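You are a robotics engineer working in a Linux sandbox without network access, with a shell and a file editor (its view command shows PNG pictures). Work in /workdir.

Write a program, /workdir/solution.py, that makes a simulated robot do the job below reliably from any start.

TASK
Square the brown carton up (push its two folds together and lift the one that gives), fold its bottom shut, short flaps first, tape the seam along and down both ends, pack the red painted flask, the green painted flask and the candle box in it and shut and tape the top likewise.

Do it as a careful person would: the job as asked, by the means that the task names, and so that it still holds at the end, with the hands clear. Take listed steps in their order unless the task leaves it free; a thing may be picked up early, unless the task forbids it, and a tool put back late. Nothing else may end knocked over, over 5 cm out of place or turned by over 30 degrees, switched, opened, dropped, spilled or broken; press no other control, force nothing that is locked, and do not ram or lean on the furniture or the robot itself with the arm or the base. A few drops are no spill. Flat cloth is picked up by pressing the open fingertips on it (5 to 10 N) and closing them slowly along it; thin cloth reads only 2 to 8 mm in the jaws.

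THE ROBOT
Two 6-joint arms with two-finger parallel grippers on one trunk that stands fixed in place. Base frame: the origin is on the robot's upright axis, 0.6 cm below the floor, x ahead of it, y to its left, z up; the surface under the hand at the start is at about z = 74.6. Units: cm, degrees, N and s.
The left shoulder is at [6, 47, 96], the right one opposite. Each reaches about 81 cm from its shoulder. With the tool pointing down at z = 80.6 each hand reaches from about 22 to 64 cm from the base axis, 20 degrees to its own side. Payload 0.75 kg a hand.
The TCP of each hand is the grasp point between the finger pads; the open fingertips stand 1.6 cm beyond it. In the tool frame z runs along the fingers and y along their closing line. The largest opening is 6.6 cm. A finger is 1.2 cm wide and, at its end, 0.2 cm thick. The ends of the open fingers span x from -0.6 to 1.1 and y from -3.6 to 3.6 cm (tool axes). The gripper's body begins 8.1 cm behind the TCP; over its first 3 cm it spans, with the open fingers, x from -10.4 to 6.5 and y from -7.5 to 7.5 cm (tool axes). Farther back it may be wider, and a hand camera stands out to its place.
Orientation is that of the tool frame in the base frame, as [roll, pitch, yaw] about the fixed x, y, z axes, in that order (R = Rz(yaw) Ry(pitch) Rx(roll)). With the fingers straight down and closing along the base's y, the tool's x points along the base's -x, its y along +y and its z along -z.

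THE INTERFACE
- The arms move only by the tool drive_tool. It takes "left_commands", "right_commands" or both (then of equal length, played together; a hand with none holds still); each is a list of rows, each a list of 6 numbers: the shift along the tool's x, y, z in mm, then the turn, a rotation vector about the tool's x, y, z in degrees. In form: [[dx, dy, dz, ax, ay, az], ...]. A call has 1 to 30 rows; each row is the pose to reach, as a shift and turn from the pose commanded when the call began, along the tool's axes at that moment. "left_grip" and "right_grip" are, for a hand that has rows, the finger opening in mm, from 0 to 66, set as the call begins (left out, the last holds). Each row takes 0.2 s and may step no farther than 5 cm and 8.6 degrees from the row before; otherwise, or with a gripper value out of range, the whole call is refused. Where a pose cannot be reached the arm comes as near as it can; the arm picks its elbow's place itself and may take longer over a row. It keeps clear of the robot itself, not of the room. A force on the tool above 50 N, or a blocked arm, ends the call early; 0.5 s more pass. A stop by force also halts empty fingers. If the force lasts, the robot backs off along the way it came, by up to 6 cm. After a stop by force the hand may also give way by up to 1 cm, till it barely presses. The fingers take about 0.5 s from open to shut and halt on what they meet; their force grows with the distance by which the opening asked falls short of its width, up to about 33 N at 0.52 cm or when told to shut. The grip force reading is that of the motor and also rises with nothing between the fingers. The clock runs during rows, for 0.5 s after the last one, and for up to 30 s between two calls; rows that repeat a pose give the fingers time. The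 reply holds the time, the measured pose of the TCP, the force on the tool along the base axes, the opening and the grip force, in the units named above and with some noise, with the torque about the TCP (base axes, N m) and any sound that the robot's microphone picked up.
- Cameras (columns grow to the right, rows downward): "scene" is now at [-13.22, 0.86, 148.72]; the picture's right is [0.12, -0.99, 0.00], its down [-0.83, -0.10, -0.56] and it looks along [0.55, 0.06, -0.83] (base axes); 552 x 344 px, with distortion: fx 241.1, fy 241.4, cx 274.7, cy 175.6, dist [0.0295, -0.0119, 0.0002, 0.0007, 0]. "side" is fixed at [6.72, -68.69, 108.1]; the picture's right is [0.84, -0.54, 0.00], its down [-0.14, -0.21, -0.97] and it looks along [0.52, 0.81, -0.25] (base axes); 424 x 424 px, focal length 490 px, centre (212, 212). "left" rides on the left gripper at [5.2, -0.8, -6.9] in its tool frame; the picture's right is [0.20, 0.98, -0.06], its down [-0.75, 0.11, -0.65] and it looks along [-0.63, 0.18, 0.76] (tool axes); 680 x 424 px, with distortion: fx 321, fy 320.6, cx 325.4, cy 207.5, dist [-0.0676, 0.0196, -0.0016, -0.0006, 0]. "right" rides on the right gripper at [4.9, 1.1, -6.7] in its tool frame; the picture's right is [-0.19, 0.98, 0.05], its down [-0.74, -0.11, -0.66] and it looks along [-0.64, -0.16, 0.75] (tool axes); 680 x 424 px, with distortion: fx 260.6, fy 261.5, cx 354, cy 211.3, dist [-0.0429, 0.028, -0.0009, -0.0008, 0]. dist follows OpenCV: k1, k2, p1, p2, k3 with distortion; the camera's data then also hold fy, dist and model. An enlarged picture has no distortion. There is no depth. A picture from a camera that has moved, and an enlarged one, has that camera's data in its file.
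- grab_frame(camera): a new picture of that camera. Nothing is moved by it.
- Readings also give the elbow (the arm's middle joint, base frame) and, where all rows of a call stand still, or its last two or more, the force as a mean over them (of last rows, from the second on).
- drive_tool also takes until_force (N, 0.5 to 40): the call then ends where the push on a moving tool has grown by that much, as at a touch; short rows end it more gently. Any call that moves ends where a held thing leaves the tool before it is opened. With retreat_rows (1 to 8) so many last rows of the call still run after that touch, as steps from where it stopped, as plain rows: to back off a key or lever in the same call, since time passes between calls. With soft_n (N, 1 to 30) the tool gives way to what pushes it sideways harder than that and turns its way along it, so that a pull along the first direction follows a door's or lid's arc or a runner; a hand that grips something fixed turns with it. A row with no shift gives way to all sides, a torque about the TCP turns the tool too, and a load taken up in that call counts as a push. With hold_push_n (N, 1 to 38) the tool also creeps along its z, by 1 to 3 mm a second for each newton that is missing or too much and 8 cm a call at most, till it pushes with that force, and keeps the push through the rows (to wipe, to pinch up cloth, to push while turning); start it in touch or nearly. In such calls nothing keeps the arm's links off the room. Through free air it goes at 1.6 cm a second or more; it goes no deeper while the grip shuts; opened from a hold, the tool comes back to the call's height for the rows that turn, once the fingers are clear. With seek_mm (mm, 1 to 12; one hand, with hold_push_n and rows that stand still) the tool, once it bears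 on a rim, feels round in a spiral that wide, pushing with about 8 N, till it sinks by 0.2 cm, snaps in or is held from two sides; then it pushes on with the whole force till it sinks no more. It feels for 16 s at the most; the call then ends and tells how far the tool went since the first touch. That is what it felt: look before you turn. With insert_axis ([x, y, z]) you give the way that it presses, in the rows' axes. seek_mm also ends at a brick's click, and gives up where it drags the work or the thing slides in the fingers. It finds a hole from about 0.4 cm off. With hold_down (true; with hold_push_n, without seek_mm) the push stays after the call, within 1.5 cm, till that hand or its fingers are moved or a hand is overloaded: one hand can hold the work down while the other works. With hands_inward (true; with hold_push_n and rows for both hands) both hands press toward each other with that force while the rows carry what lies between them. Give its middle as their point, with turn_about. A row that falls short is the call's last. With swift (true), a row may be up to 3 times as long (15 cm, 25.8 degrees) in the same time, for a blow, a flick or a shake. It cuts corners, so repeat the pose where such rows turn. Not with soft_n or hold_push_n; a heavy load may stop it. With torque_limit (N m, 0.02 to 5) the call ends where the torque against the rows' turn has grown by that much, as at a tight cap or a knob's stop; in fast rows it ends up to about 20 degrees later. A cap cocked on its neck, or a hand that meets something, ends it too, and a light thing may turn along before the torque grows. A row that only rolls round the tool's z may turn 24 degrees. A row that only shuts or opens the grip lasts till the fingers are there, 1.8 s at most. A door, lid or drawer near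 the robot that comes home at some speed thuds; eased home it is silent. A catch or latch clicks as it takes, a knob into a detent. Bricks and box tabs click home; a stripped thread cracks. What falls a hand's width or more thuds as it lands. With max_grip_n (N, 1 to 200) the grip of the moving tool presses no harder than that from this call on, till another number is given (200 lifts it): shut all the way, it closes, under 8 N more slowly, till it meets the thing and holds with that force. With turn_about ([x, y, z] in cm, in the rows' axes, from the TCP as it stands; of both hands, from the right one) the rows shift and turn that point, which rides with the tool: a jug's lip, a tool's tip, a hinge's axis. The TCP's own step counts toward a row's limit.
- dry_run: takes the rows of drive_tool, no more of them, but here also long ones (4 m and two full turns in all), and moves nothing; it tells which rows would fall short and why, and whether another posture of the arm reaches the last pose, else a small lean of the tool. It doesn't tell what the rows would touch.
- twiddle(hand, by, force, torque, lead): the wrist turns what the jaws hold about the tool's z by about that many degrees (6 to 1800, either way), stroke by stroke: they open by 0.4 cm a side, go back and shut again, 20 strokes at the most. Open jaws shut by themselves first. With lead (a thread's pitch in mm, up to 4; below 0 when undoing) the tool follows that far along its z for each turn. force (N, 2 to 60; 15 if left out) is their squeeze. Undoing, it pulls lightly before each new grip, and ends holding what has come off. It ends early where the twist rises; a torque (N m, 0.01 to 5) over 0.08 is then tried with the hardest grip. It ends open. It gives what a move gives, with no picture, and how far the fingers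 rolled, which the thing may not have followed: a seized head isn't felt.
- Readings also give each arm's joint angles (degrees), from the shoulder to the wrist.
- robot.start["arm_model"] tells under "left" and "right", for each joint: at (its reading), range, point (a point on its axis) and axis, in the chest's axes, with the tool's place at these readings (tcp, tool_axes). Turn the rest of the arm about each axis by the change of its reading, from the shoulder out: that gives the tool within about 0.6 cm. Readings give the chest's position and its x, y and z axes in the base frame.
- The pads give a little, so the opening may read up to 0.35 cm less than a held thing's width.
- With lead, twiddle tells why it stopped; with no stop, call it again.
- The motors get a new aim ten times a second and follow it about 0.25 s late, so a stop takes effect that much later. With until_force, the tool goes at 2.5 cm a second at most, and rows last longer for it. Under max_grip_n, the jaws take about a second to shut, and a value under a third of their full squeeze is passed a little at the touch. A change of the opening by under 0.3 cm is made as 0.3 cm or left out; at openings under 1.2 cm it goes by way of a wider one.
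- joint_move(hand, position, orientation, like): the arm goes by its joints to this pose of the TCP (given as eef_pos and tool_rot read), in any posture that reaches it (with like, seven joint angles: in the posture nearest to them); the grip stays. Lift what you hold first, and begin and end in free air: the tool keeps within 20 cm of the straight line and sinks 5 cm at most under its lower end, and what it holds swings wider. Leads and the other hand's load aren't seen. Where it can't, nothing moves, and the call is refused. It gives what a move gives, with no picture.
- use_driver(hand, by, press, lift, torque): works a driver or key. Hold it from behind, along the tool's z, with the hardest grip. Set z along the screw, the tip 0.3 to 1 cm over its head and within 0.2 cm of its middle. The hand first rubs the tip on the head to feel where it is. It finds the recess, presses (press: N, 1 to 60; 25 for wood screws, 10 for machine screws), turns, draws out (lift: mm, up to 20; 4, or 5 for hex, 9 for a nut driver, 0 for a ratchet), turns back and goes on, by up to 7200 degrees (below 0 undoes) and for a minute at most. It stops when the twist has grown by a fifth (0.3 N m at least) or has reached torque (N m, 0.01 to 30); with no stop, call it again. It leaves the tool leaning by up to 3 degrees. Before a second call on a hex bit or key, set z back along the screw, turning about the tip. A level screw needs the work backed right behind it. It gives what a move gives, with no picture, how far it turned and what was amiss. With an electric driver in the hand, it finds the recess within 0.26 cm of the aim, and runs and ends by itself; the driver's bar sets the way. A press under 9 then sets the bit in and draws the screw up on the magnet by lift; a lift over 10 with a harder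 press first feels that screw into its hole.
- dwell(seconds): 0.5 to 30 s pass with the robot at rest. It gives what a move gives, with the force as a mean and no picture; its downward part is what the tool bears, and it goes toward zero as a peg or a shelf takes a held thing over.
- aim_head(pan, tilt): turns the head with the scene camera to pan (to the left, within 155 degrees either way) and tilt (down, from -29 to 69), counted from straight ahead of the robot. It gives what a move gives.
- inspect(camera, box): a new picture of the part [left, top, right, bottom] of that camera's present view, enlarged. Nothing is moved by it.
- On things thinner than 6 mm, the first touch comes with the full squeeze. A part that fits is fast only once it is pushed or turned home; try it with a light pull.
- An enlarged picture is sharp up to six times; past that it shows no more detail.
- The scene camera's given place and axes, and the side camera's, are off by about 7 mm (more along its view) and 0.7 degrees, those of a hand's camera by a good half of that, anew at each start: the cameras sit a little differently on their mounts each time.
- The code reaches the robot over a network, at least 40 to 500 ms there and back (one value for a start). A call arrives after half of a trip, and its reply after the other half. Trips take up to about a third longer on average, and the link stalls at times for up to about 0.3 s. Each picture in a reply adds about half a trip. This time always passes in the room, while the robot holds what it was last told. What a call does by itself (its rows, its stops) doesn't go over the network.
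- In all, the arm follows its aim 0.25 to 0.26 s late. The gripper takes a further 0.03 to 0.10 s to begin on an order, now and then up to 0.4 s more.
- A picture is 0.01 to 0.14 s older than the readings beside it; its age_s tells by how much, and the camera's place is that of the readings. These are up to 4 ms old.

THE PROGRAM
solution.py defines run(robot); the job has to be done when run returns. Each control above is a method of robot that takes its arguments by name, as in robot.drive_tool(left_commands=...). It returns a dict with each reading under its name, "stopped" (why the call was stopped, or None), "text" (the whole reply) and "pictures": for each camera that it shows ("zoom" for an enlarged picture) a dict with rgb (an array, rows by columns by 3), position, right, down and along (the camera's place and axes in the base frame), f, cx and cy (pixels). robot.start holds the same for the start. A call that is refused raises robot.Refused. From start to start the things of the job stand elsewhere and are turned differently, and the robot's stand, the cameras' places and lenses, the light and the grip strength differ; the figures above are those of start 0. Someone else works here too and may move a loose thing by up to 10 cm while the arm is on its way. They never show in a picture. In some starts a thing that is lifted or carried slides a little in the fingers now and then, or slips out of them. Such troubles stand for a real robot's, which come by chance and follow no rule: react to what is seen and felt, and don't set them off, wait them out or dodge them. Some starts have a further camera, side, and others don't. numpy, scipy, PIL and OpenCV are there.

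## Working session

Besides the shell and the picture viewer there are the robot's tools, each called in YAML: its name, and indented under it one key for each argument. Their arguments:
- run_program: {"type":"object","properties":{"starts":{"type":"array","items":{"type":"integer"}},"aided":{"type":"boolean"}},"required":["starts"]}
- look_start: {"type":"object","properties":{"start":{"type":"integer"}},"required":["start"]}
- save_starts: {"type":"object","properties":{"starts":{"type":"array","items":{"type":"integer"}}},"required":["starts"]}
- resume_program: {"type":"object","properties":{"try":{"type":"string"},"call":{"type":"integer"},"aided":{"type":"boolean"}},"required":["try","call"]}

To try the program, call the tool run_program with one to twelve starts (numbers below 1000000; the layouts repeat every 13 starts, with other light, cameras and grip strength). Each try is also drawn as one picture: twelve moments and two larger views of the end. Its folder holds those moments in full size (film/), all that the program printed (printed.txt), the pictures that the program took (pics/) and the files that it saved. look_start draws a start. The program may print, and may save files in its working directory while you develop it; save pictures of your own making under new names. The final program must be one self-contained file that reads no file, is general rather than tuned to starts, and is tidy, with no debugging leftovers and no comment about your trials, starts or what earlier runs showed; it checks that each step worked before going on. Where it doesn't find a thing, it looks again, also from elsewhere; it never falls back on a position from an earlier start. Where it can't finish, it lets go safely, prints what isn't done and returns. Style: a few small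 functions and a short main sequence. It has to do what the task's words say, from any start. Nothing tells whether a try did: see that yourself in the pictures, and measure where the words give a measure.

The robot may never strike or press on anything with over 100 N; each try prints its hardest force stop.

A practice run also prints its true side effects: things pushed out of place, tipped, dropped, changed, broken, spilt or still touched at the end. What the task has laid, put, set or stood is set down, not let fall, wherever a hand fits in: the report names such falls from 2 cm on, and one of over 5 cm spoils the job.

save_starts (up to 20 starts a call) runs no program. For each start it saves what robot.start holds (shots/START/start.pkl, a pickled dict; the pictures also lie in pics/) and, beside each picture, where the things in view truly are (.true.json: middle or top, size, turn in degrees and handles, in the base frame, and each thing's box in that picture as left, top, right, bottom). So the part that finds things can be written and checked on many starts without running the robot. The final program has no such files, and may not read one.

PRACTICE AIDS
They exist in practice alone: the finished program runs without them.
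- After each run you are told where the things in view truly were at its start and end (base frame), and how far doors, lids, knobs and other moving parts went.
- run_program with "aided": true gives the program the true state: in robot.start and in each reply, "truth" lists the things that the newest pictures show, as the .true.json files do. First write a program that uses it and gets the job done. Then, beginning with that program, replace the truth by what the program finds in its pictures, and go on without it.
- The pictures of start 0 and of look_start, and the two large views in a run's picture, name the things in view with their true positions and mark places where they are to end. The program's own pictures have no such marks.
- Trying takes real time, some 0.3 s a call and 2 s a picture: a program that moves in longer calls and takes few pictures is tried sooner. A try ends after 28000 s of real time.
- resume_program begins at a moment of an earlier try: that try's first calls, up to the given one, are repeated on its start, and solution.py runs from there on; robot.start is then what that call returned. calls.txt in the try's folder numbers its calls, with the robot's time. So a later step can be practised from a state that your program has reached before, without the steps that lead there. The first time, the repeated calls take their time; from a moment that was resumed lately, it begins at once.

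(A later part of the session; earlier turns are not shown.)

View /tmp/a.png

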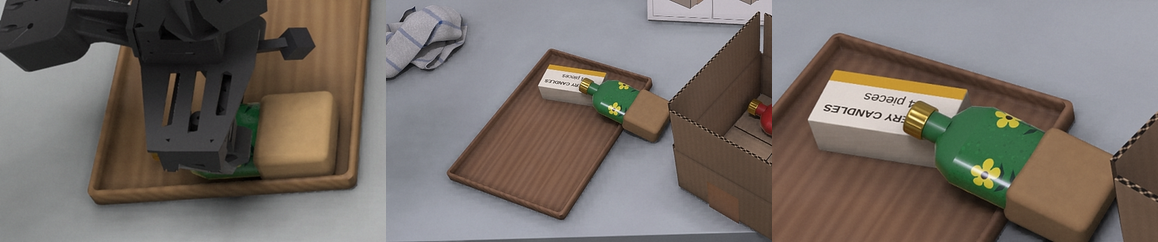

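```bash
cd /workdir && wc -l src/*.py && cat src/a_base.py
```

```text
  340 src/a_base.py
  316 src/b_vision.py
  111 src/c_square.py
  325 src/c_steps.py
  153 src/c_tape.py
  196 src/d_job.py
  158 src/dbg.py
   11 src/t.py
    9 src/t2.py
   11 src/t3.py
   13 src/t4.py
   11 src/t5.py
   11 src/t6.py
   12 src/t7.py
   16 src/t8.py
   11 src/t9.py
   15 src/t_all.py
   12 src/t_reach.py
   12 src/t_scan.py
   16 src/z_run.py
 1759 total
import re
from contextlib import suppress
from functools import partial
from itertools import cycle

import cv2
import numpy as np
from scipy.ndimage import gaussian_filter1d, map_coordinates
from scipy.optimize import least_squares
from scipy.spatial.transform import Rotation

# ---------------------------------------------------------------- geometry (cm, degrees, N)

X, Y, Z = np.eye(3)
NONE = np.zeros(3)
DOWN = np.diag([-1., 1, -1])
TIP = 1.6  # fingertips beyond the TCP
inv, norm = np.linalg.inv, np.linalg.norm


class Failed(Exception):
    """A step could not be done."""


def cosd(a):
    return np.cos(np.radians(a))


def sind(a):
    return np.sin(np.radians(a))


def wrap(a, period=360):
    return (a + period / 2) % period - period / 2


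def heading(v):
    return np.degrees(np.arctan2(v[1], v[0]))


def rot(axis, a):
    return cv2.Rodrigues(np.radians(a) / norm(axis) * np.asarray(axis, float))[0]


def rotvec(R):
    return Rotation.from_matrix(R).as_rotvec(degrees=True)


def turned(v):
    return cv2.Rodrigues(np.radians(np.asarray(v, float)))[0]


def pose(p=NONE, R=np.eye(3)):
    T = np.eye(4)
    T[:3, :3], T[:3, 3] = R, p
    return T


def place(T, points):
    return np.asarray(points, float) @ T[:3, :3].T + T[:3, 3]


def shift(T, d):
    return pose(d) @ T


def blend(A, B, k):
    return pose(A[:3, 3] + k * (B - A)[:3, 3], A[:3, :3] @ turned(k * rotvec(A[:3, :3].T @ B[:3, :3])))


def nudge(v):
    return pose(v[:3], turned(v[3:6]))


def is_near(A, B, cm, degrees):
    change = inv(A) @ B
    return np.hypot(norm(change[:3, 3]) / cm, norm(rotvec(change[:3, :3])) / degrees) < 1


def tips(frame, p, toward, tilt, roll=0):
    """TCP pose with the fingertips at p of a frame, pointing toward a heading, tilted from straight down."""
    return frame @ pose(p, rot(Z, toward) @ rot(Y, -tilt) @ DOWN @ rot(Z, roll)) @ pose(-TIP * Z)


# ---------------------------------------------------------------- the arms

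SIDE = {"left": 1, "right": -1}
SHOULDER = {hand: np.array([6, 47 * s, 96.]) for hand, s in SIDE.items()}
UPPER, FORE, PALM, KINK = 30.58, 30., 20., 11.25
LOW = np.array([-175, -104, 22, -175, -105, -175.])
HIGH = np.array([175, 70, 178, 175, 126, 175.])
PLAY = np.array([.12, .84, .52, .27, .27, .25])  # how far friction leaves each joint behind
SAG = np.array([0, .6, .45, .65, .4, 0])  # droop for 30 cm of lever
STIFF = np.array([130, 400, 400, 120, 120, 15.])  # N cm a degree


def chain(hand, q):
    """TCP pose for six joint angles, and a point and the axis of each joint."""
    s, S = SIDE[hand], SHOULDER[hand]
    A = rot(Z, -s * q[0])
    E = S + UPPER * (A @ rot(Y, q[1] + KINK))[:, 2]
    C = A @ rot(Y, q[1] + q[2])
    W = E + FORE * C[:, 2]
    D = C @ rot(Z, -s * q[3])
    G = D @ rot(Y, q[4]) @ rot(Z, -s * q[5])
    axes = [-s * Z, A[:, 1], A[:, 1], -s * C[:, 2], D[:, 1], -s * G[:, 2]]
    return pose(W + PALM * G[:, 2], G), np.array([S, S, E, W, W, W]), np.array(axes)


def forward(hand, q):
    return chain(hand, q)[0]


def inverse(hand, T, flip=False):
    """Joint angles for a TCP pose; flip takes the posture with the wrist bent the other way."""
    s = SIDE[hand]
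    w = T[:3, 3] - PALM * T[:3, 2] - SHOULDER[hand]
    d = min(norm(w), UPPER + FORE - .01)
    rise = np.degrees(np.arctan2(norm(w[:2]), w[2]) - np.arccos((UPPER**2 + d * d - FORE**2) / (2 * UPPER * d)))
    bend = 180 - np.degrees(np.arccos((UPPER**2 + FORE**2 - d * d) / (2 * UPPER * FORE)))
    M = (rot(Z, heading(w)) @ rot(Y, rise + bend)).T @ T[:3, :3]
    a, b, c = heading(M[:, 2]), np.degrees(np.arccos(np.clip(M[2, 2], -1, 1))), heading([-M[2, 0], M[2, 1]])
    if flip:
        a, b, c = wrap(a + 180), -b, wrap(c + 180)
    return np.array([-s * heading(w), rise - KINK, bend + KINK, -s * a, b, -s * c])


def reach(hand, q, aim, point=NONE, least=LOW[1:3]):
    """Joint angles that bring a point of the tool to an aim while the wrist joints stay as in q."""
    q = q.copy()
    for _ in range(8):
        T, points, axes = chain(hand, q)
        J = np.radians(np.cross(axes[:3], place(T, point) - points[:3])).T
        q[:3] += np.linalg.solve(J.T @ J + 1e-3 * np.eye(3), J.T @ (aim - place(T, point)))
        q[1:3] = np.maximum(q[1:3], least)
    return q


def leeway(hand, way, flip):
    """Degrees by which a row of poses keeps off the joint limits."""
    Q = np.array([inverse(hand, T, flip) for T in way])
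    if len(Q) > 1 and abs(np.diff(Q, axis=0)).max() > 150:
        return -99.
    return min((Q - LOW).min(), (HIGH - Q).min())


def best_leeway(hand, way):
    """Leeway in the better posture, also from the straight wrist."""
    return min(max(leeway(hand, way, False), leeway(hand, way, True)), *(inverse(hand, T)[4] - 5 for T in way))


class Arm:
    """What is known of one arm and what it was last told."""

    def __init__(self, hand):
        self.hand = hand
        self.zero = np.zeros(6)  # true minus read joint angles
        self.play = np.zeros(6)  # side of its friction band that each joint is on
        self.force = NONE  # push on the work
        self.goal = self.sent = None
        self.carry()

    def carry(self, home=None, load=0., middle=NONE, point=TIP * Z):
        """Note what is held: the TCP pose that sets it back, its weight, its middle and its working point."""
        self.home, self.load, self.middle, self.point = home, load, middle, point

    def command(self, q):
        """Pose to ask for so that the soft joints end up at q while they bear their loads."""
        q = q - self.zero
        T, points, axes = chain(self.hand, q)

        def torque(at, force):
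            return (np.cross(at - points, force) * axes).sum(1)

        mass = np.array([(T[:3, 3] + points[3]) / 2] * 3 + [T[:3, 3]] * 3)
        loads = torque(place(T, self.point), self.force) + torque(place(T, self.middle), self.load * Z)
        q = q + SAG * torque(mass, Z) / 30 + loads / STIFF + self.play * PLAY
        return forward(self.hand, q.clip(LOW + 1, HIGH - 1))


class Arms:
    """Moves the hands through true poses, making up for joint offsets, friction and give."""

    def __init__(self, robot):
        self.robot, self.heard = robot, []
        self.arm = {hand: Arm(hand) for hand in SIDE}
        self.now = robot.dwell(seconds=.5)
        for hand in SIDE:
            self.restart(hand)
            self.anchor(hand)

    def read(self, hand):
        return np.delete(self.now[hand + "_joint angles"], 2)

    def at(self, hand):
        return forward(hand, self.read(hand) + self.arm[hand].zero)

    def goal(self, hand):
        return forward(hand, self.arm[hand].goal)

    def miss(self, hand):
        """From where the working point of the tool should be to where it is."""
        return place(self.at(hand) - self.goal(hand), self.arm[hand].point)

    def expect(self, trouble, *hands):
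        """Hands that press on the work stay near their aim as long as the work is where it should be."""
        if any(norm(self.miss(hand)) > 1.5 for hand in hands):
            raise Failed(trouble)

    def opening(self, hand):
        return self.now[hand + "_grip_width"]

    def restart(self, hand):
        """Go on from where the hand has stopped."""
        arm = self.arm[hand]
        arm.force, arm.play = NONE, np.zeros(6)
        arm.goal, arm.sent = self.read(hand) + arm.zero, forward(hand, self.read(hand))

    def anchor(self, hand):
        """Give the present goal as an absolute pose, so that later rows count from a known one."""
        arm = self.arm[hand]
        T = arm.command(arm.goal)
        angles = Rotation.from_matrix(T[:3, :3]).as_euler("xyz", degrees=True)
        self.now = self.robot.joint_move(hand=hand, position=T[:3, 3].tolist(), orientation=angles.tolist(),
                                         like=np.insert(arm.goal - arm.zero, 2, 0).tolist())
        arm.sent = T

    def drive(self, rows, **options):
        """Play rows of (joint angles, push) for one hand or both."""
        count = max(map(len, rows.values()))
        if any(((q < LOW - 7) | (q > HIGH + 7)).any() for way in rows.values() for q, _ in way):
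            raise Failed("the place is out of reach")
        for first in range(0, count, 30):
            for hand, way in rows.items():
                arm, commands = self.arm[hand], []
                back = inv(arm.sent)
                for i in range(first, min(first + 30, count)):
                    q, arm.force = way[min(i, len(way) - 1)]
                    arm.play = np.clip(arm.play + np.clip((q - arm.goal) / .1, -1.4, 1.4), -1, 1)
                    arm.goal, arm.sent = q, arm.command(q)
                    step = back @ arm.sent
                    commands.append([*map(float, 10 * step[:3, 3]), *map(float, rotvec(step[:3, :3]))])
                options[hand + "_commands"] = commands
            self.now = self.robot.drive_tool(**options)
            self.heard += re.findall(r"\w+", " ".join(re.findall(r"^heard:(.*)", self.now["text"], re.M)))
            if self.now["stopped"] or "out of reach" in self.now["text"]:
                raise Failed(self.now["stopped"] or "the place is out of reach")

    def move(self, left=None, right=None, step=2., turn=5., push=None, hold=0, **options):
        """Go in straight lines through one pose or a list; push gives a hand's force, for all or for each."""
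        ways = {h: np.reshape(w, (-1, 4, 4)) for h, w in (("left", left), ("right", right)) if w is not None}
        forces = {h: np.reshape((push or {}).get(h, NONE), (-1, 3)) for h in ways}
        last = {h: (self.goal(h), self.arm[h].force) for h in ways}
        rows = {h: [] for h in ways}
        for i in range(max(map(len, ways.values()))):
            aims = {h: (ways[h][:i + 1][-1], forces[h][:i + 1][-1]) for h in ways}
            count = 1
            for h, (T, force) in aims.items():
                change = inv(last[h][0]) @ T
                length = norm(change[:3, 3]) + norm(force - last[h][1]) / 4
                count = max(count, int(np.ceil(max(length / step, norm(rotvec(change[:3, :3])) / turn))))
            for h, (T, force) in aims.items():
                for k in np.linspace(0, 1, count + 1)[1:]:
                    q = inverse(h, blend(last[h][0], T, k), self.arm[h].goal[4] < 0)
                    rows[h].append((q, last[h][1] + k * (force - last[h][1])))
            last = aims
        self.drive({h: way + way[-1:] * hold for h, way in rows.items()}, **options)

    def sweep(self, hand, T, flip, point, step):
        """Rows that take a point of the tool straight to its place in T while the wrist joints turn evenly."""
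        start, end = self.arm[hand].goal, inverse(hand, T, flip)
        a, b = place(self.goal(hand), point), place(T, point)
        count = int(max(norm(b - a) / step, abs(end - start).max() / (3 * step))) + 1
        least = np.min([[-20, LOW[2] + 6], start[1:3], end[1:3]], axis=0)
        while count < 200:
            way = [reach(hand, start + k * (end - start), a + k * (b - a), point, least)
                   for k in np.linspace(0, 1, count + 1)]
            turns = [forward(hand, q)[:3, :3] for q in way]
            if max(norm(rotvec(A.T @ B)) for A, B in zip(turns, turns[1:])) < 6.5:
                return [(q, NONE) for q in way[1:]]
            count += count // 4 + 1
        raise Failed("the place is out of reach")

    def fly(self, left=None, right=None, step=3., point=NONE, flip=None, **options):
        """Go through free air to the first of some poses, in the posture that suits them all."""
        rows = {}
        for hand, way in (("left", left), ("right", right)):
            if way is not None:
                way = np.reshape(way, (-1, 4, 4))
                better = leeway(hand, way, False) < min(15, leeway(hand, way, True) - 1)
                rows[hand] = self.sweep(hand, way[0], better if flip is None else flip, point, step)
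        self.drive(rows, **options)
        for hand in rows:
            if (abs(self.read(hand) + self.arm[hand].zero - self.arm[hand].goal) > [2, 4, 6, 20, 20, 20]).any():
                self.anchor(hand)

    def hover(self, hand, T, height=0., **options):
        """Go to where the hand gets to T by sinking, which works with a straight wrist too."""
        flip = abs(inverse(hand, T)[3]) > 90
        q = reach(hand, inverse(hand, T, flip), T[:3, 3] + height * Z)
        self.fly(**{hand: forward(hand, q)}, flip=flip, **options)

    def rise(self, hand, height, step=.7):
        """Go straight up or down with the wrist joints still."""
        way = self.goal(hand)[:3, 3] + np.linspace(NONE, height * Z, int(abs(height) / step) + 2)[1:]
        self.drive({hand: [(reach(hand, self.arm[hand].goal, p), NONE) for p in way]})

    def grip(self, hand, mm):
        self.drive({hand: [(self.arm[hand].goal, self.arm[hand].force)] * 4}, **{hand + "_grip": min(mm, 66)})

    def put_back(self, hand):
        """Set what the hand carries down where it came from."""
        arm = self.arm[hand]
        self.hover(hand, pose([41, 41 * SIDE[hand], 109], arm.home[:3, :3]), step=2.)
        self.hover(hand, arm.home, 4, step=2.)
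        self.rise(hand, -4, .6)
        arm.carry()
        self.rise(hand, 0)
        self.grip(hand, 10 * self.opening(hand) + 28)
        self.rise(hand, 10, 2.)

    def ease_off(self, hand):
        """Stop pushing and let go of anything that isn't carried."""
        if self.opening(hand) < 1:
            self.arm[hand].carry()
        self.restart(hand)
        self.anchor(hand)
        if not self.arm[hand].load and self.opening(hand) > .12:
            self.grip(hand, 10 * self.opening(hand) + 20)

    def back_off(self, hand):
        """Draw the hand back and up, as far as it reaches well."""
        T = self.goal(hand)
        way = [shift(T, d * (Z - T[:3, 2]) / norm(Z - T[:3, 2])) for d in range(2, 16, 2)]
        self.move(**{hand: [T] + [T for T in way if inverse(hand, T)[2] > 50]}, step=1.)

    def park(self, *hands, **options):
        """Take the hands out of the head camera's view of the work."""
        self.fly(**{h: pose([32, 40 * SIDE[h], 108], DOWN) for h in hands}, **options)
```

```bash
cd /workdir && cat src/b_vision.py
```

```text
# ---------------------------------------------------------------- seeing

HALF = np.array([10.18, 7.68])  # the middle planes of the carton's walls
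BOARD, FLAP, WALL = .36, 7.6, 9.1
ON_FLAPS, ON_BOTTOM = WALL + FLAP, WALL + BOARD / 2  # height of the upper creases over the table


def camera_pose(picture):
    return pose(picture["position"], np.c_[picture["right"], picture["down"], picture["along"]])


class View:
    """A picture, freed of distortion and colour cast, with the pose of its camera."""

    def __init__(self, picture, T):
        f, rgb = picture["f"], picture["rgb"]
        self.pose = T
        self.K = np.array([[f, 0, picture["cx"] - .5], [0, picture.get("fy") or f, picture["cy"] - .5], [0, 0, 1]])
        if picture.get("dist") is not None:
            rgb = cv2.undistort(rgb, self.K, np.array(picture["dist"], float))
        rgb = cv2.GaussianBlur(rgb.astype(np.float32), (0, 0), .8)
        self.rgb = rgb / np.median(rgb[rgb[..., 2] >= np.percentile(rgb[..., 2], 85)], axis=0)

    def project(self, points):
        p = place(inv(self.pose), points) @ self.K.T
        return p[..., :2] / np.maximum(p[..., 2:], 1)


def sample(image, at):
    return map_coordinates(image, [at[..., 1], at[..., 0]], order=1, cval=np.nan)


def ramp(value, low, high):
    return np.clip((value - low) / (high - low), 0, 1)


def brown(view):
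    """How much each pixel looks like card; nan where the dark robot hides the scene."""
    r, _, b = view.rgb.transpose(2, 0, 1)
    warm = (r - b) / (r + b + .08)
    robot = cv2.morphologyEx(np.uint8((r < .42) & (warm < .12)), cv2.MORPH_OPEN, np.ones((7, 7)))
    return np.where(cv2.dilate(robot, np.ones((7, 7))), np.nan, ramp(warm, .06, .2))


def block(x, y, z):
    return np.array(np.meshgrid(x, y, z), float).reshape(3, -1).T


def outline(view, parts, gap=5):
    """Points on the outline of some convex parts, as weights of their corners, and their outward normals."""
    uv = view.project(np.vstack(parts))
    ends = np.cumsum([0] + [len(part) for part in parts])
    hulls = [a + cv2.convexHull(np.float32(uv[a:b]), returnPoints=False).ravel() for a, b in zip(ends, ends[1:])]
    first, second = np.concatenate(hulls), np.concatenate([np.roll(hull, -1) for hull in hulls])
    length = norm(uv[second] - uv[first], axis=1) + 1e-6
    normals = (uv[second] - uv[first]) @ [[0, -1], [1, 0]] / length[:, None]
    way = np.r_[0, np.cumsum(length.clip(0, 100 * gap))]
    k, side = np.modf(np.interp(np.arange(gap / 2, way[-1], gap), way, np.arange(len(way))))
    side, corners = side.astype(int), np.eye(len(uv))
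    weights = corners[first[side]] * (1 - k[:, None]) + corners[second[side]] * k[:, None]
    free = np.ones(len(side), bool)
    for out in .2, 4:
        beyond = (weights @ uv + out * normals[side]) @ normals.T - (uv[first] * normals).sum(1)
        free &= np.maximum.reduceat(beyond, np.cumsum([0] + [len(h) for h in hulls[:-1]]), axis=1).min(1) > 0
    return weights[free], normals[side][free]


def search(shots, shapes, guess, within, turns, step):
    """Pose on the table, near a guess, at which the shapes' outlines best divide their colours from the rest."""
    steps = np.arange(-within, within + .01, step)
    shifts, best = block(steps, steps, [0]), (-np.inf, guess)
    for a in turns:
        T, score = pose(guess[:3, 3], rot(Z, a) @ guess[:3, :3]), 1
        for (view, colour), parts in zip(shots, shapes):
            weights, normals = outline(view, [place(T, part) for part in parts], 8)
            uv = view.project(weights @ place(T, np.vstack(parts)) + shifts[:, None])
            margin = .8 * step * view.K[0, 0] / norm(guess[:3, 3] - view.pose[:3, 3]) * normals
            contrast = np.nan_to_num(sample(colour, uv - margin) - sample(colour, uv + margin))
            score = score * np.maximum(contrast.mean(1), .01)
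        if score.max() > best[0]:
            best = score.max(), shift(T, shifts[score.argmax()])
    return best[1]


def edges(view, colour, parts, width):
    """Outline points with an edge of the colour within some pixels, those edges, and how many points are in view."""
    weights, normals = outline(view, parts)
    uv, steps = view.project(weights @ np.vstack(parts)), np.linspace(-width, width, 33)
    lines = sample(colour, uv[:, None] + steps[:, None] * normals[:, None])
    drop = np.nan_to_num(-gaussian_filter1d(lines, 2, order=1, mode="nearest", truncate=2.5))
    drop *= 40 / width * np.hypot(width / 8, 1.2)
    peak = drop * (abs(np.arange(33) - drop.argmax(1)[:, None]) < 8)
    peak = np.maximum(peak - .7 * drop.max(1, keepdims=True), 0) + 1e-9
    found, shown = drop.max(1) > .2, max(np.isfinite(lines.sum(1)).sum(), .3 * len(lines), 1)
    return weights[found], normals[found], (uv + (peak @ steps / peak.sum(1))[:, None] * normals)[found], shown


def refine(shots, model, x, scatter, widths, middle=None):
    """Parameters that lay a model's outlines on the edges in (view, colour) shots, and how well each then fits."""
    middle = x if middle is None else middle
    for width in widths:
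        pairs = [(view, *edges(view, colour, parts, width)) for (view, colour), parts in zip(shots, model(x))]

        def misses(x):
            return [((view.project(weights @ np.vstack(parts)) - uv) * normals).sum(1)
                    for (view, weights, normals, uv, _), parts in zip(pairs, model(x))]

        for _ in range(3):
            trust = 1 / np.hypot(width / 4, np.concatenate(misses(x))) / 3
            x = least_squares(lambda x: np.r_[trust * np.concatenate(misses(x)), (x - middle) / scatter], x,
                              method="lm", max_nfev=len(x) + 2).x
    return x, np.array([(abs(miss) < 1.5).sum() / pair[-1] for miss, pair in zip(misses(x), pairs)])


def carton(shear=90, top=(0, 0, 0, 0), bottom=(0, 0, 0, 0)):
    """The panels of the carton about its middle: x runs along the long walls and y toward the top flaps."""
    up, parts = 7.5 * np.array([cosd(shear), 0, sind(shear)]), []
    for i, (middle, turn) in enumerate(((-up, 0), (10 * X, shear), (up, 180), (-10 * X, 180 + shear))):
        half, height = (7.5, 4.2) if i % 2 else (10, WALL / 2)
        wall, board = pose(middle, rot(Y, -turn)) @ pose(-BOARD / 2 * Z), [-BOARD / 2, BOARD / 2]
        parts.append(place(wall, block([-half, half], [-height, height], board)))
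        for end, angle in (1, top[i]), (-1, bottom[i]):
            flap = block([.3 - half, half - .3], [0, end * FLAP], board)
            parts.append(place(wall @ pose(end * height * Y, rot(X, end * angle)), flap))
    return np.array(parts)


def card(view):
    """Lit and shaded card alike against the pale table; finer than brown, but less choosy."""
    return 0 * brown(view) + view.rgb @ [2, 0, -3]


def red(view):
    return ramp(view.rgb @ [1, -2, 1] / (view.rgb[..., 0] + .1), .15, .55)


def green(view):
    return ramp(view.rgb @ [-1, 1, 0] / (view.rgb[..., 1] + .1), -.05, .25)


def yellow(view):
    return ramp(view.rgb @ [0, 1, -1] / (view.rgb[..., 1] + .1), .3, .55)


def light(view):
    return 1.5 * np.log(view.rgb[..., 1] + .1)


def white(view):
    return 2.5 * view.rgb[..., 0].clip(.7, 1.2)


def pale(view):
    return np.float32(view.rgb[..., 2] > np.maximum(.7, .75 * view.rgb[..., 0]))


def ring(x, y, z, square=1.):
    """Corners of an oval across the x axis."""
    c = np.c_[cosd(np.arange(0, 360, 15)), sind(np.arange(0, 360, 15))]
    return np.c_[np.full(24, x), np.sign(c) * abs(c)**square * [y, z]]


def gun_shape():
    hub = ring(2.4, 3.72, 3.72)[:, ::-1] + [3.7, 1, 0]
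    handle = np.vstack([ring(x, 1.05, 1.62, .3) for x in (-15, -2.35)]) + [0, -1.75, 0]
    return [(red, [hub]), (red, [handle])]


def flask_shape(paint, size=0.):
    body = np.vstack([ring(-1.1, 2.6, 1.45, .7), ring(2.2, 2.6, 1.45, .7), ring(3.2, 2.3, 1.3, .8), ring(4.1, 1, .9)])
    neck = np.vstack([ring(3.5, .85, .85), ring(5, .85, .85)])
    k = [1 + size, 1 + size, 1]
    return [(paint, [k * body, k * neck]), (light, [k * block([-6.1, -1.2], [-2.85, 2.85], [1.2])])]


def candles_shape(size=0.):
    k = [1 + size, 1 + size, 1]
    return [(colour, [k * block([-4.5, 4.5], [-2.25, y], [1.6])]) for colour, y in ((yellow, -1.27), (white, 2.25))]


def locate(view, shape, guess, within, turn, sizes=(), scatter=(), step=.6):
    """Pose and sizes of a thing on the table and how well it fits; shape(*sizes) gives its (colour, parts)."""
    colours, parts = zip(*shape(*sizes))
    shots = [(view, colour(view)) for colour in colours]
    found = search(shots, parts, guess, within, range(-turn, turn + 1, 6), step)

    def at(x):
        return pose(found[:3, 3] + [x[0], x[1], 0], rot(Z, x[2]) @ found[:3, :3])

    def model(x):
        return [[place(at(x), part) for part in parts] for _, parts in shape(*x[3:])]

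    x, share = refine(shots, model, np.r_[NONE, sizes], np.r_[2, 2, 8, scatter], (20 * step, 12 * step, 5, 3))
    return at(x), x[3:], share.min()


def merit(view, shape, T, sizes, share):
    """How good a fit is, by its edges and by the area of its colour that it takes in."""
    (colour, parts), mask = shape(*sizes)[0], np.zeros(view.rgb.shape[:2], np.uint8)
    for part in parts:
        cv2.fillConvexPoly(mask, cv2.convexHull(np.int32(view.project(place(T, part)))), 1)
    return share * np.nansum(2 * colour(view)[mask > 0] - 1)**3


class Eyes:
    """The cameras, with what has been learnt about their mounts."""

    def __init__(self, arms):
        self.arms, self.robot = arms, arms.robot
        self.error = {camera: np.zeros(6) for camera in ("scene", *SIDE)}
        self.robot.aim_head(pan=0, tilt=52)
        self.wide = self.robot.grab_frame(camera="scene")["pictures"]["scene"]

    def scene(self, centre, radius):
        """Enlarged picture from the head of what lies around a point."""
        wide = View(self.wide, camera_pose(self.wide))
        size = np.array(wide.rgb.shape[1::-1])
        half = radius * wide.K[0, 0] / norm(centre - wide.pose[:3, 3]) * size / size[1]
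        box = np.clip(wide.project(centre) + [-half, half], 0, size)
        picture = self.robot.inspect(camera="scene", box=[int(v) for v in box.ravel()])["pictures"]["zoom"]
        return View(picture, wide.pose @ nudge(self.error["scene"]) @ inv(wide.pose) @ camera_pose(picture))

    def hand(self, hand):
        picture = self.robot.grab_frame(camera=hand)["pictures"][hand]
        mount = inv(forward(hand, self.arms.read(hand))) @ camera_pose(picture)
        return View(picture, self.arms.at(hand) @ mount @ nudge(self.error[hand]))

    def find(self, name, shape, guess, radius, turn=180, options=((),), scatter=()):
        """Pose and sizes of a thing round about a guess, seen from the head or else from a hand."""
        hand = "left" if guess[1, 3] > 10 else "right"
        within, step = max(15, 30 - radius), np.clip(radius / 16, .6, 1)
        for camera in "scene", "scene", hand:
            if camera == hand:
                self.arms.fly(**{hand: view_poses(hand, guess[:3, 3] + 4 * Z, 1)})
            view = self.hand(hand) if camera == hand else self.scene(guess[:3, 3], radius + 10)
            T, sizes, share = max((locate(view, shape, guess, within, turn, sizes, scatter, step) for sizes in options),
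                                  key=lambda fit: merit(view, shape, *fit))
            if camera == hand:
                self.arms.park(hand)
            else:
                view = self.scene(place(T, np.vstack(shape(*sizes)[0][1])).mean(0), radius)
                T, sizes, share = locate(view, shape, T, 0, 0, sizes, scatter, step)
            seen(name, view, shape, T, sizes, share)
            if share > .35:
                return T, sizes
        raise Failed(f"the {name} is not to be seen")

    def confirm(self, name, shape, T, radius):
        """Look whether a thing has been moved while the arm was on its way."""
        found, _, share = locate(self.scene(T[:3, 3], radius + 10), shape, T, 12, 180, step=np.clip(radius / 16, .6, 1))
        log('# confirm', fm((found - T)[:2, 3]), f'{share:.2f}')
        if share > .3 and not is_near(T, found, 1.5, 12):
            raise Failed(f"the {name} has been moved")

    def held(self, shape, hand, guess):
        """Pose in the tool frame of a pinched thing, which may have slid or swivelled between the pads."""
        view = self.scene((hand @ guess)[:3, 3], 20)

        def model(x):
            return [[place(hand @ nudge(x) @ guess, part) for part in parts] for _, parts in shape]

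        x, share = refine([(view, colour(view)) for colour, _ in shape], model, np.zeros(6),
                          np.array([.8, .1, .8, .5, 8, .5]), (40, 24, 14, 8, 4, 3))
        seen('gun ' + fm(x) + ' ' + fm(share, 2), view, lambda: shape, hand @ nudge(x) @ guess, (), share.max())
        return nudge(x) @ guess if share.max() > .3 else guess

    def calibrate(self, flat):
        """Learn the joint offsets and the cameras' errors from all-round pictures of the flat carton."""
        looks = [("scene", None, self.scene(flat[:3, 3], 18))]
        for hand in SIDE:
            for T in view_poses(hand, flat[:3, 3], 10):
                self.arms.fly(**{hand: T}, step=4.)
                looks.append((hand, self.arms.read(hand), self.hand(hand)))
            self.arms.park(hand)
        parts, head = carton(2), camera_pose(self.wide)
        of_arm = [.8, .4, .4, 2.5, 2.5, 2.5, .35, .35, .5, .35, .35, .35]
        scatter = np.r_[3, 3, 3, .01, .01, 5, [.7] * 6, of_arm, of_arm]

        def model(x):
            moved, scene, *hands = x.reshape(6, 6)
            for camera, q, view in looks:
                zero, mount = hands[:2] if camera == "left" else hands[2:]
                if camera == "scene":
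                    true = head @ nudge(scene) @ inv(head) @ view.pose
                else:
                    true = forward(camera, q + zero) @ inv(forward(camera, q)) @ view.pose @ nudge(mount)
                yield place(view.pose @ inv(true) @ flat @ nudge(moved), parts)

        x = 0 * scatter
        for colour, widths in (brown, (64, 40, 24, 14, 8)), (card, (5, 3)):
            x, share = refine([(view, colour(view)) for *_, view in looks], model, x, scatter, widths, 0 * scatter)
        print('# cal', fm(np.sort(share)[:5]), 'dq', fm(x[12:18]), fm(x[24:30]))
        if np.sort(share)[3] < .5 or share[0] < .5:
            raise Failed("the pictures of the flat carton do not agree")
        moved, self.error["scene"], left, self.error["left"], right, self.error["right"] = x.reshape(6, 6)
        for hand, zero in zip(SIDE, (left, right)):
            arm = self.arms.arm[hand]
            arm.zero, arm.goal = zero, arm.goal + zero
        return flat @ nudge(moved)


def view_poses(hand, centre, count, distance=34):
    """Some widely differing TCP poses from which a hand's camera sees a point."""
    own, poses = heading(SHOULDER[hand] - centre), []
    for side, zenith, roll in block(range(-60, 61, 20), [5, 20, 35, 50], range(-150, 151, 30)):
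        R = rot(Z, own + side + 180) @ rot(Y, -zenith) @ DOWN @ rot(Z, roll)
        T = pose(centre - distance * R[:, 2], R @ rot(Y, 28)) @ pose([-5, 0, 7])
        q = inverse(hand, T)
        clear = T[2, 3] > centre[2] + 16 and T[0, 3] < centre[0] + 10
        if clear and leeway(hand, [T], False) > 16 and 50 < q[2] < 155 and q[4] > 21:
            poses.append((q, T))
    chosen = [min(poses, key=lambda p: norm(p[0][[3, 5]]))]
    while len(chosen) < count:
        chosen.append(max(poses, key=lambda p: min(norm((p[0] - q) * [2, 2, 2, 1, 1.5, .7]) for q, _ in chosen)))
    return [T for _, T in sorted(chosen, key=lambda p: p[0][5])]
```

```bash
cd /workdir && cat src/c_steps.py
```

```text
# ---------------------------------------------------------------- folding, carrying and packing

HOLD_DOWN = 18


def flap_axes(side, a):
    """Directions along a flap that is folded in by a, and out of its outer face."""
    return Z * cosd(a) - side * sind(a), side * cosd(a) + Z * sind(a)


def on_flap(side, a, r, off=BOARD / 2):
    """Point of the box frame r from a flap's crease and off its middle plane."""
    along, out = flap_axes(side, a)
    return np.r_[side[:2] * HALF, -.35 * abs(side[0])] + r * along + off * out


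def fold_short_flaps(arms, box):
    """Both hands push the short flaps in; the right one's open fingers end up holding both."""
    def left(a, off=.6, up=0, r=6.2, aside=2):
        return tips(box, on_flap(X, a, r, off) + [0, aside, up], 180, 52)

    def right(a, off=BOARD / 2, up=0):
        p = on_flap(-X, a, 6.6, off) + [3.3, 2, up]
        return tips(box, p, -90, np.interp(p[2], [0, 7], [0, 14]))

    def forces(side, angles):
        return [-box[:3, :3] @ flap_axes(side, a)[1] * min(4, a / 5) for a in angles]

    arms.fly([left(0, 2.5, 7), left(95)], [right(0, 2.5, 4), right(90)], left_grip=0, right_grip=66)
    arms.move(left(0, 2.5), right(0, 2.5), step=1.)
    A = [0, 12, 25, 38, 50]
    arms.move([left(a) for a in A], [right(a) for a in A], step=.5, push={"left": forces(X, A), "right": forces(-X, A)})
    dbg('short 50')
    A = [65, 80, 100]
    arms.move(left=[left(a) for a in A], step=.7, push={"left": forces(X, A)})
    arms.move(left=[left(70), left(40), left(40, r=5, aside=-1)], step=1.2)
    A = [60, 80, 95]
    arms.move(left=[left(a, r=5, aside=-1) for a in A], step=.7, push={"left": forces(X, A)})
    dbg('reseat')
    A = [65, 80, 90]
    arms.move(right=[right(a) for a in A], step=.7, push={"right": forces(-X, A)})
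    dbg('short 90')
    arms.move(shift(left(95, up=3, r=5, aside=-1), 9 * box[:3, 0]), right(90), push={"right": -6 * Z}, step=1.2)


def brace(box, s, tilt, a=90, off=BOARD / 2):
    """Pose of the open left hand with one fingertip on the left flap and, once that is flat, one on its wall."""
    p = on_flap(-Y, a, 6.6 * cosd(tilt) - BOARD, off) + [s, -3.3 * cosd(tilt), -3.3 * sind(tilt)]
    return tips(box, p, 90, tilt, 90)


def straddle(box, s, up=0., a=90):
    """Pose of the open left hand with one fingertip on the left flap and, once that is flat, one on the right."""
    return tips(box, on_flap(-Y, a, HALF[1] - 3.3 + (90 - a) / 30) + [s, 3.3, up], 180, 12)


def pinch(box, a=0, s=3., slant=30):
    """Pose of the left hand holding the left flap, leaning toward the near end."""
    along, out = flap_axes(-Y, a)
    z = -X * sind(slant) - along * cosd(slant)
    return box @ pose(on_flap(-Y, a, 5.8, 0) + s * X, np.c_[np.cross(out, z), out, z])


def take_flap(arms, hand, way, approach=None):
    """Pinch a flap at the first of some poses."""
    approach = approach or [way[0] @ pose(-8 * Z)]
    arms.fly(**{hand: approach + way, hand + "_grip": 45})
    arms.move(**{hand: approach + way[:1]}, step=1.)
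    arms.grip(hand, 0)
    if not .12 < arms.opening(hand) < .8:
        raise Failed("the fingers missed the flap")


def leave_flap(arms, hand):
    arms.grip(hand, 30)
    arms.move(**{hand: arms.goal(hand) @ pose(-8 * Z)})


def drag_box(arms, box, goal):
    """Pull the open box over the table by its left flap."""
    take_flap(arms, "left", [pinch(box), pinch(goal)])
    arms.move(left=[pinch(blend(box, goal, k)) for k in (.25, .5, .75, 1)], step=.6, turn=2.)
    leave_flap(arms, "left")
    arms.park("left")


def crease_left_flap(arms, box):
    """Bend the left flap in by hand, since a fingertip that only pushes it slips off while it is stiff."""
    left = partial(pinch, box, s=6.5, slant=60)
    take_flap(arms, "left", [left(0), left(62)])
    A = [15, 30, 45, 62]
    push = [-4 * box[:3, :3] @ sum(flap_axes(-Y, a)) for a in A]
    arms.move(left=[left(a) for a in A], push={"left": push}, step=.7)
    dbg('long 1')
    arms.move(left=left(36), step=.7)
    leave_flap(arms, "left")
    arms.rise("left", 4, 1.5)
    dbg('left flap')


def fold_long_flaps(arms, box, splay):
    """The left hand presses its flap down, the right hand the other; then the left one holds both."""
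    def left(*angle):
        return brace(box, 7, 42, *angle)

    def right(a, away=0):
        return tips(box, on_flap(Y, a, 6.4 - abs(a) / 45, .6) + [2, away, 0], -80, 55)

    R = box[:3, :3]
    arms.fly(left=[shift(left(15, 2), R @ [9, 0, 2]), left(90)], left_grip=0)
    arms.move(left=[shift(left(15, 2), 7 * R[:, 0]), left(15, 2)], step=1.5, left_grip=66)
    A = [30, 45, 60, 75, 90]
    arms.move(left=[left(a) for a in A], push={"left": [(30 - a) / 8 * R @ flap_axes(-Y, a)[1] for a in A]}, step=.7)
    arms.move(left=left(90), push={"left": -12 * Z}, step=.7)
    dbg('long 1 flat')
    arms.expect("the first long flap is not down", *SIDE)
    if arms.arm["right"].force.any():
        arms.move(right=tips(box, [-3, 2, 10], -90, 20))
    outside = right(-splay, max(splay / 17, 0))
    arms.fly(right=[shift(outside, (4 + splay / 10) * Z), outside, right(90)], right_grip=0, point=TIP * Z)
    arms.move(right=[outside, right(-splay)])
    A = np.linspace(-splay, 90, 15)
    push = np.array([-np.clip((a + splay / 2) / 7, 0, 6) * R @ flap_axes(Y, a)[1] for a in A])
    arms.move(left(90), [right(a) for a in A], step=.6, push={"left": -push * [1, 1, 0] - 12 * Z, "right": push})
    arms.move(right=right(90), push={"right": -10 * Z})
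    dbg('both flat')
    arms.expect("the second long flap is not down", *SIDE)
    arms.move(left=[left(a) for a in (90, 70, 50, 30)] + [shift(left(30), 4 * Z)], step=1.)
    arms.fly(left=[straddle(box, 7, 3, 25), straddle(box, 7)], step=1.5, point=TIP * Z)
    A = [25, 45, 60, 75, 90]
    arms.move(left=[straddle(box, 7, 0, a) for a in A], push={"left": [(25 - a) / 10 * Z for a in A]}, step=.7)
    arms.move(left=straddle(box, 7), push={"left": -HOLD_DOWN * Z})
    dbg('straddle')
    arms.expect("the long flaps are not held", *SIDE)
    arms.move(right=shift(right(90), R @ [-4, 9, 7]), step=1.2)
    arms.park("right")


def hold_down(arms, T):
    arms.fly(left=[shift(T, 5 * Z), T], left_grip=66)
    arms.move(left=[T, T], push={"left": [NONE, -HOLD_DOWN * Z]}, step=.8)


def lift_left(arms, box):
    arms.move(left=[shift(arms.goal("left"), box[:3, :3] @ d) for d in (NONE, 2 * Z, [2, -2, 6])], step=1.2)
    arms.park("left")


def spin(arms, box, goal):
    """Slide and turn the folded box on the table, held between a fingertip of each hand."""
    out = max((X, Y, -X, -Y), key=lambda v: [-.4, 1, 0] @ blend(box, goal, .5)[:3, :3] @ v)

    def hands(frame, gap=0., z=-3):
        left, right = place(frame, np.outer([1, -1], out * np.r_[HALF + .7 + gap, 0])) + z * Z
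        return tips(pose(left), NONE, -70, np.interp(left[0], [38, 53], [27, 50])), tips(pose(right), NONE, 90, 35)

    way = [blend(box, goal, k) for k in np.linspace(0, 1, 10)]
    squeeze = np.array([7 * frame[:3, :3] @ out for frame in way])
    arms.fly(*zip(hands(box, 2, 5), hands(goal)), left_grip=0, right_grip=0)
    arms.move(*zip(hands(box, 1.5), hands(box)), step=1.)
    arms.move(*zip(*map(hands, way)), push={"left": -squeeze, "right": squeeze}, step=.6)
    dbg('spun')
    arms.move(*zip(hands(goal), hands(goal, 2), hands(goal, 2, 8)), step=.8)
    arms.park(*SIDE)


def roll_over(arms, start, end):
    """Take the box between the hands and turn it upside down about the left fingertip."""
    def hands(frame, a, gap=0, up=0):
        frame, wall = shift(frame, up * Z), HALF[1] + BOARD + gap
        return tips(frame, -wall * Y, 98, 75), tips(frame @ pose(R=rot(Y, -a)), [0, wall, 1.5], -90, 75 + a / 6, 208)

    def carry(way, step, grip=.88):
        squeeze = grip * np.array([place(right, TIP * Z) - place(left, TIP * Z) for left, right in way])
        arms.move(*zip(*way), step=step, turn=4., push={"left": squeeze, "right": -squeeze})

    way = [hands(start, 0), *(hands(blend(start, end, a / 180), a, up=7) for a in range(0, 181, 10)), hands(end, 180)]
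    arms.fly(*zip(hands(start, 0, 5, 17), *way), left_grip=0, right_grip=66)
    arms.move(*zip(hands(start, 0, 3, 6), hands(start, 0, 1.5)))
    arms.move(*way[0], step=.7)
    carry(way[:1], .5)
    carry(way[1:2], .8)
    dbg('lift')
    carry(way[2:-1], 1.)
    carry(way[-1:], .6)
    dbg('down')
    carry(way[-1:], .4, 0)
    arms.move(*hands(end, 180, 1.5), step=.7)
    arms.move(*zip(hands(end, 180, 3, 6), hands(end, 180, 6, 17)))
    arms.park(*SIDE)


def stand_up(arms, tube, spot):
    """Pinch the upper bottom flap of the lying tube and stand the tube at the spot, bottom up."""
    grip = pose([3, -8.3, HALF[1]], rot(Z, 20) @ np.c_[X, -Z, Y])
    end = spot @ pose((ON_FLAPS - WALL / 2) * Z, rot(X, -90))
    yaw = wrap(heading(spot[:3, 0]) - heading(tube[:3, 0]))
    a, b = tube[:3, 3] + 8 * Z, end[:3, 3] + 3 * Z
    way = [tube] + [pose(a + k * (b - a), rot(Z, k * yaw) @ tube[:3, :3] @ rot(X, -90 * min(1, 1.5 * k)))
                    for k in np.linspace(0, 1, 13)] + [end]
    approach = [shift(tube @ grip @ pose(-back * Z, rot(X, -dip)), up * Z)
                for back, dip, up in ((8, 28, 10), (8, 28, 0), (3, 22, 0))]
    roll = max(pose(), pose(R=rot(Z, 180)), key=lambda roll: best_leeway("right", [T @ grip @ roll for T in way]))
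    way = [T @ grip @ roll for T in way]
    take_flap(arms, "right", way, [T @ roll for T in approach])
    arms.move(right=way[1], step=1.)
    arms.move(right=way[2:-1])
    arms.move(right=shift(way[-1], .1 * Z), step=.6)
    dbg('stood')
    arms.grip("right", 25)
    arms.move(right=shift(way[-1], 8 * Z))
    arms.park("right")


def splay_flap(arms, box):
    """Bend the right flap outward, to make room for the hand that packs."""
    def right(a, off=-.6, up=0):
        return tips(box, on_flap(Y, a, 5.8, off) + [3, 0, up], -90, 0, 90)

    hold = pinch(box)
    take_flap(arms, "left", [hold])
    arms.fly(right=[right(0, -3, 5), right(-95)], right_grip=0)
    arms.move(right=right(0, -3), step=1.)
    A = np.linspace(0, -100, 10)
    push = np.array([min(5, -a / 5) * box[:3, :3] @ flap_axes(Y, a)[1] for a in A])
    arms.move(hold, [right(a) for a in A], step=.6, push={"left": -push * [1, 1, 0] - 5 * Z, "right": push})
    dbg('splayed')
    arms.move(hold, [right(-70), right(-40), right(-40, up=6)], step=.8)
    leave_flap(arms, "left")
    arms.park(*SIDE)


def hold_item(item, down=0., roll=0):
    """TCP pose for an item; the hand may be rolled about a fingertip, which lifts the other one."""
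    side = pose(3.3 * np.sign(roll) * Y + (1.6 - down) * Z)
    return item @ side @ pose(R=rot(X, -roll)) @ inv(side) @ tips(np.eye(4), [1.4, 0, 1.6 - down], 0, 10)


def handiest(ways):
    return max(ways, key=lambda way: min(leeway("left", way, False), best_leeway("left", way)))


def gap_beside(item, y, others):
    """How far the parts of other things keep from the stretch of an item's side where a finger goes."""
    hulls = [cv2.convexHull(np.float32(part[:, :2])) for part in others]
    side = place(item, block(np.linspace(-2.5, 2.5, 11), [y], [0]))
    return min([9] + [-cv2.pointPolygonTest(hull, tuple(p[:2]), True) for hull in hulls for p in side])


def draw_aside(arms, flask, by):
    """Take a flask by its neck, where there is always room for the fingers, and draw it sideways."""
    stations = (0, 8), (0, -.6), (0, .6), (by, .6), (by, -.5), (by, 8)
    way = handiest([[tips(flask, [5, y, z], a, 10) for y, z in stations] for a in (0, 180)])
    arms.hover("left", way[0], left_grip=42)
    arms.move(left=way[1], step=.8)
    arms.grip("left", 0)
    arms.move(left=way[2:-1], step=.4)
    log('# neck', arms.opening("left"), by);tray()
    arms.grip("left", 42)
    arms.move(left=way[-1])
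    arms.park("left")


def way_to_item(item, width, gap, side):
    """One finger goes into the gap on a wide item's tighter side and nudges it, so that the other just clears it."""
    slack = 3.3 - width / 2
    first, last, roll = (np.clip(gap / 2 - .2, .3, .7) - slack, -.7 - slack, 18) if slack < .8 else (0, 0, 0)
    stations = [(first, down, roll) for down in (-6, -1.5, .7)]
    stations += [((2 * first + last) / 3, 1.2, roll), (last, 1.2, roll), (last, 1.4, 0), (last, 2.2, 0)]
    return handiest([[hold_item(item @ pose(side * y * Y, rot(Z, a)), down, side * cosd(a) * roll)
                      for y, down, roll in stations] for a in (0, 180)])


def pick_item(arms, way, width):
    """A shallow grip brings both fingers inside the tray's rim; a second one reaches under the item's middle."""
    arms.hover("left", way[0], left_grip=66)
    arms.move(left=way[1])
    steps(arms, way[2:-1])
    if arms.miss("left")[2] > .6:
        raise Failed("a finger has landed on something")
    arms.grip("left", 0)
    log('# first grip', arms.opening("left"))
    arms.grip("left", 10 * max(arms.opening("left"), width - .8) + 7)
    arms.move(left=way[-1], step=.3)
    arms.grip("left", 0)
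    if abs(arms.opening("left") + .15 - width) > .8:
        raise Failed("the fingers missed it")
    arms.arm["left"].carry(way[-1], 2)
    arms.move(left=shift(way[-1], 5.2 * Z), step=.8)
    dbg(f'lifted {arms.opening("left")} {inhand()}');tray()


def put_item(arms, box, s, z, roll):
    """Lower the held item crosswise into the box, rolled so that the hand keeps off the end flaps."""
    def at(s, z, roll, aside=0.):
        height = z + 1.6 * cosd(roll) + 2.3 * sind(roll) - ON_BOTTOM + 2 * BOARD
        return hold_item(box @ pose([s, aside, height], rot(Y, roll) @ rot(Z, 90)), 2.2)

    way = [at(-3.5, 20.5, 46, 1.2), at(-3, 9.5, 30, 1.2), at(-3, 8, 28), at(s, 4.3, roll), at(s, z, roll)]
    arms.fly(left=[shift(way[0], [2, 24, 0])] + way, step=2.)
    arms.move(left=way[0])
    dbg(f'above {inhand()}')
    arms.move(left=way[1:3], step=1., turn=3.)
    dbg('half in')
    arms.move(left=way[3:], step=.7, turn=3.)
    dbg('down')
    arms.arm["left"].carry()
    arms.grip("left", 10 * arms.opening("left") + 9)
    arms.move(left=way[-1] @ pose(-3.2 * Z), step=.7)
    arms.move(left=way[2::-1])
    dbg('out')
    arms.park("left")


def is_inside(arms, eyes, box, colour):
    """Whether a thing of this colour is seen in the open box."""
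    arms.fly(right=tips(box, [-3, 10, 11], -90, 0), right_grip=66)
    view = eyes.hand("right")
    seen('inside', view, partial(box_shape, 90), box, SPLAYED, 0)
    items_in(box)
    arms.park("right")
    floor = place(box, block(range(-9, 10), range(-7, 7), [4 - ON_BOTTOM]))
    log('# area', *[np.sum(sample(c(view), view.project(floor)) > .5) for c in (red, green, pale)])
    return np.sum(sample(colour(view), view.project(floor)) > .5) > 8
```

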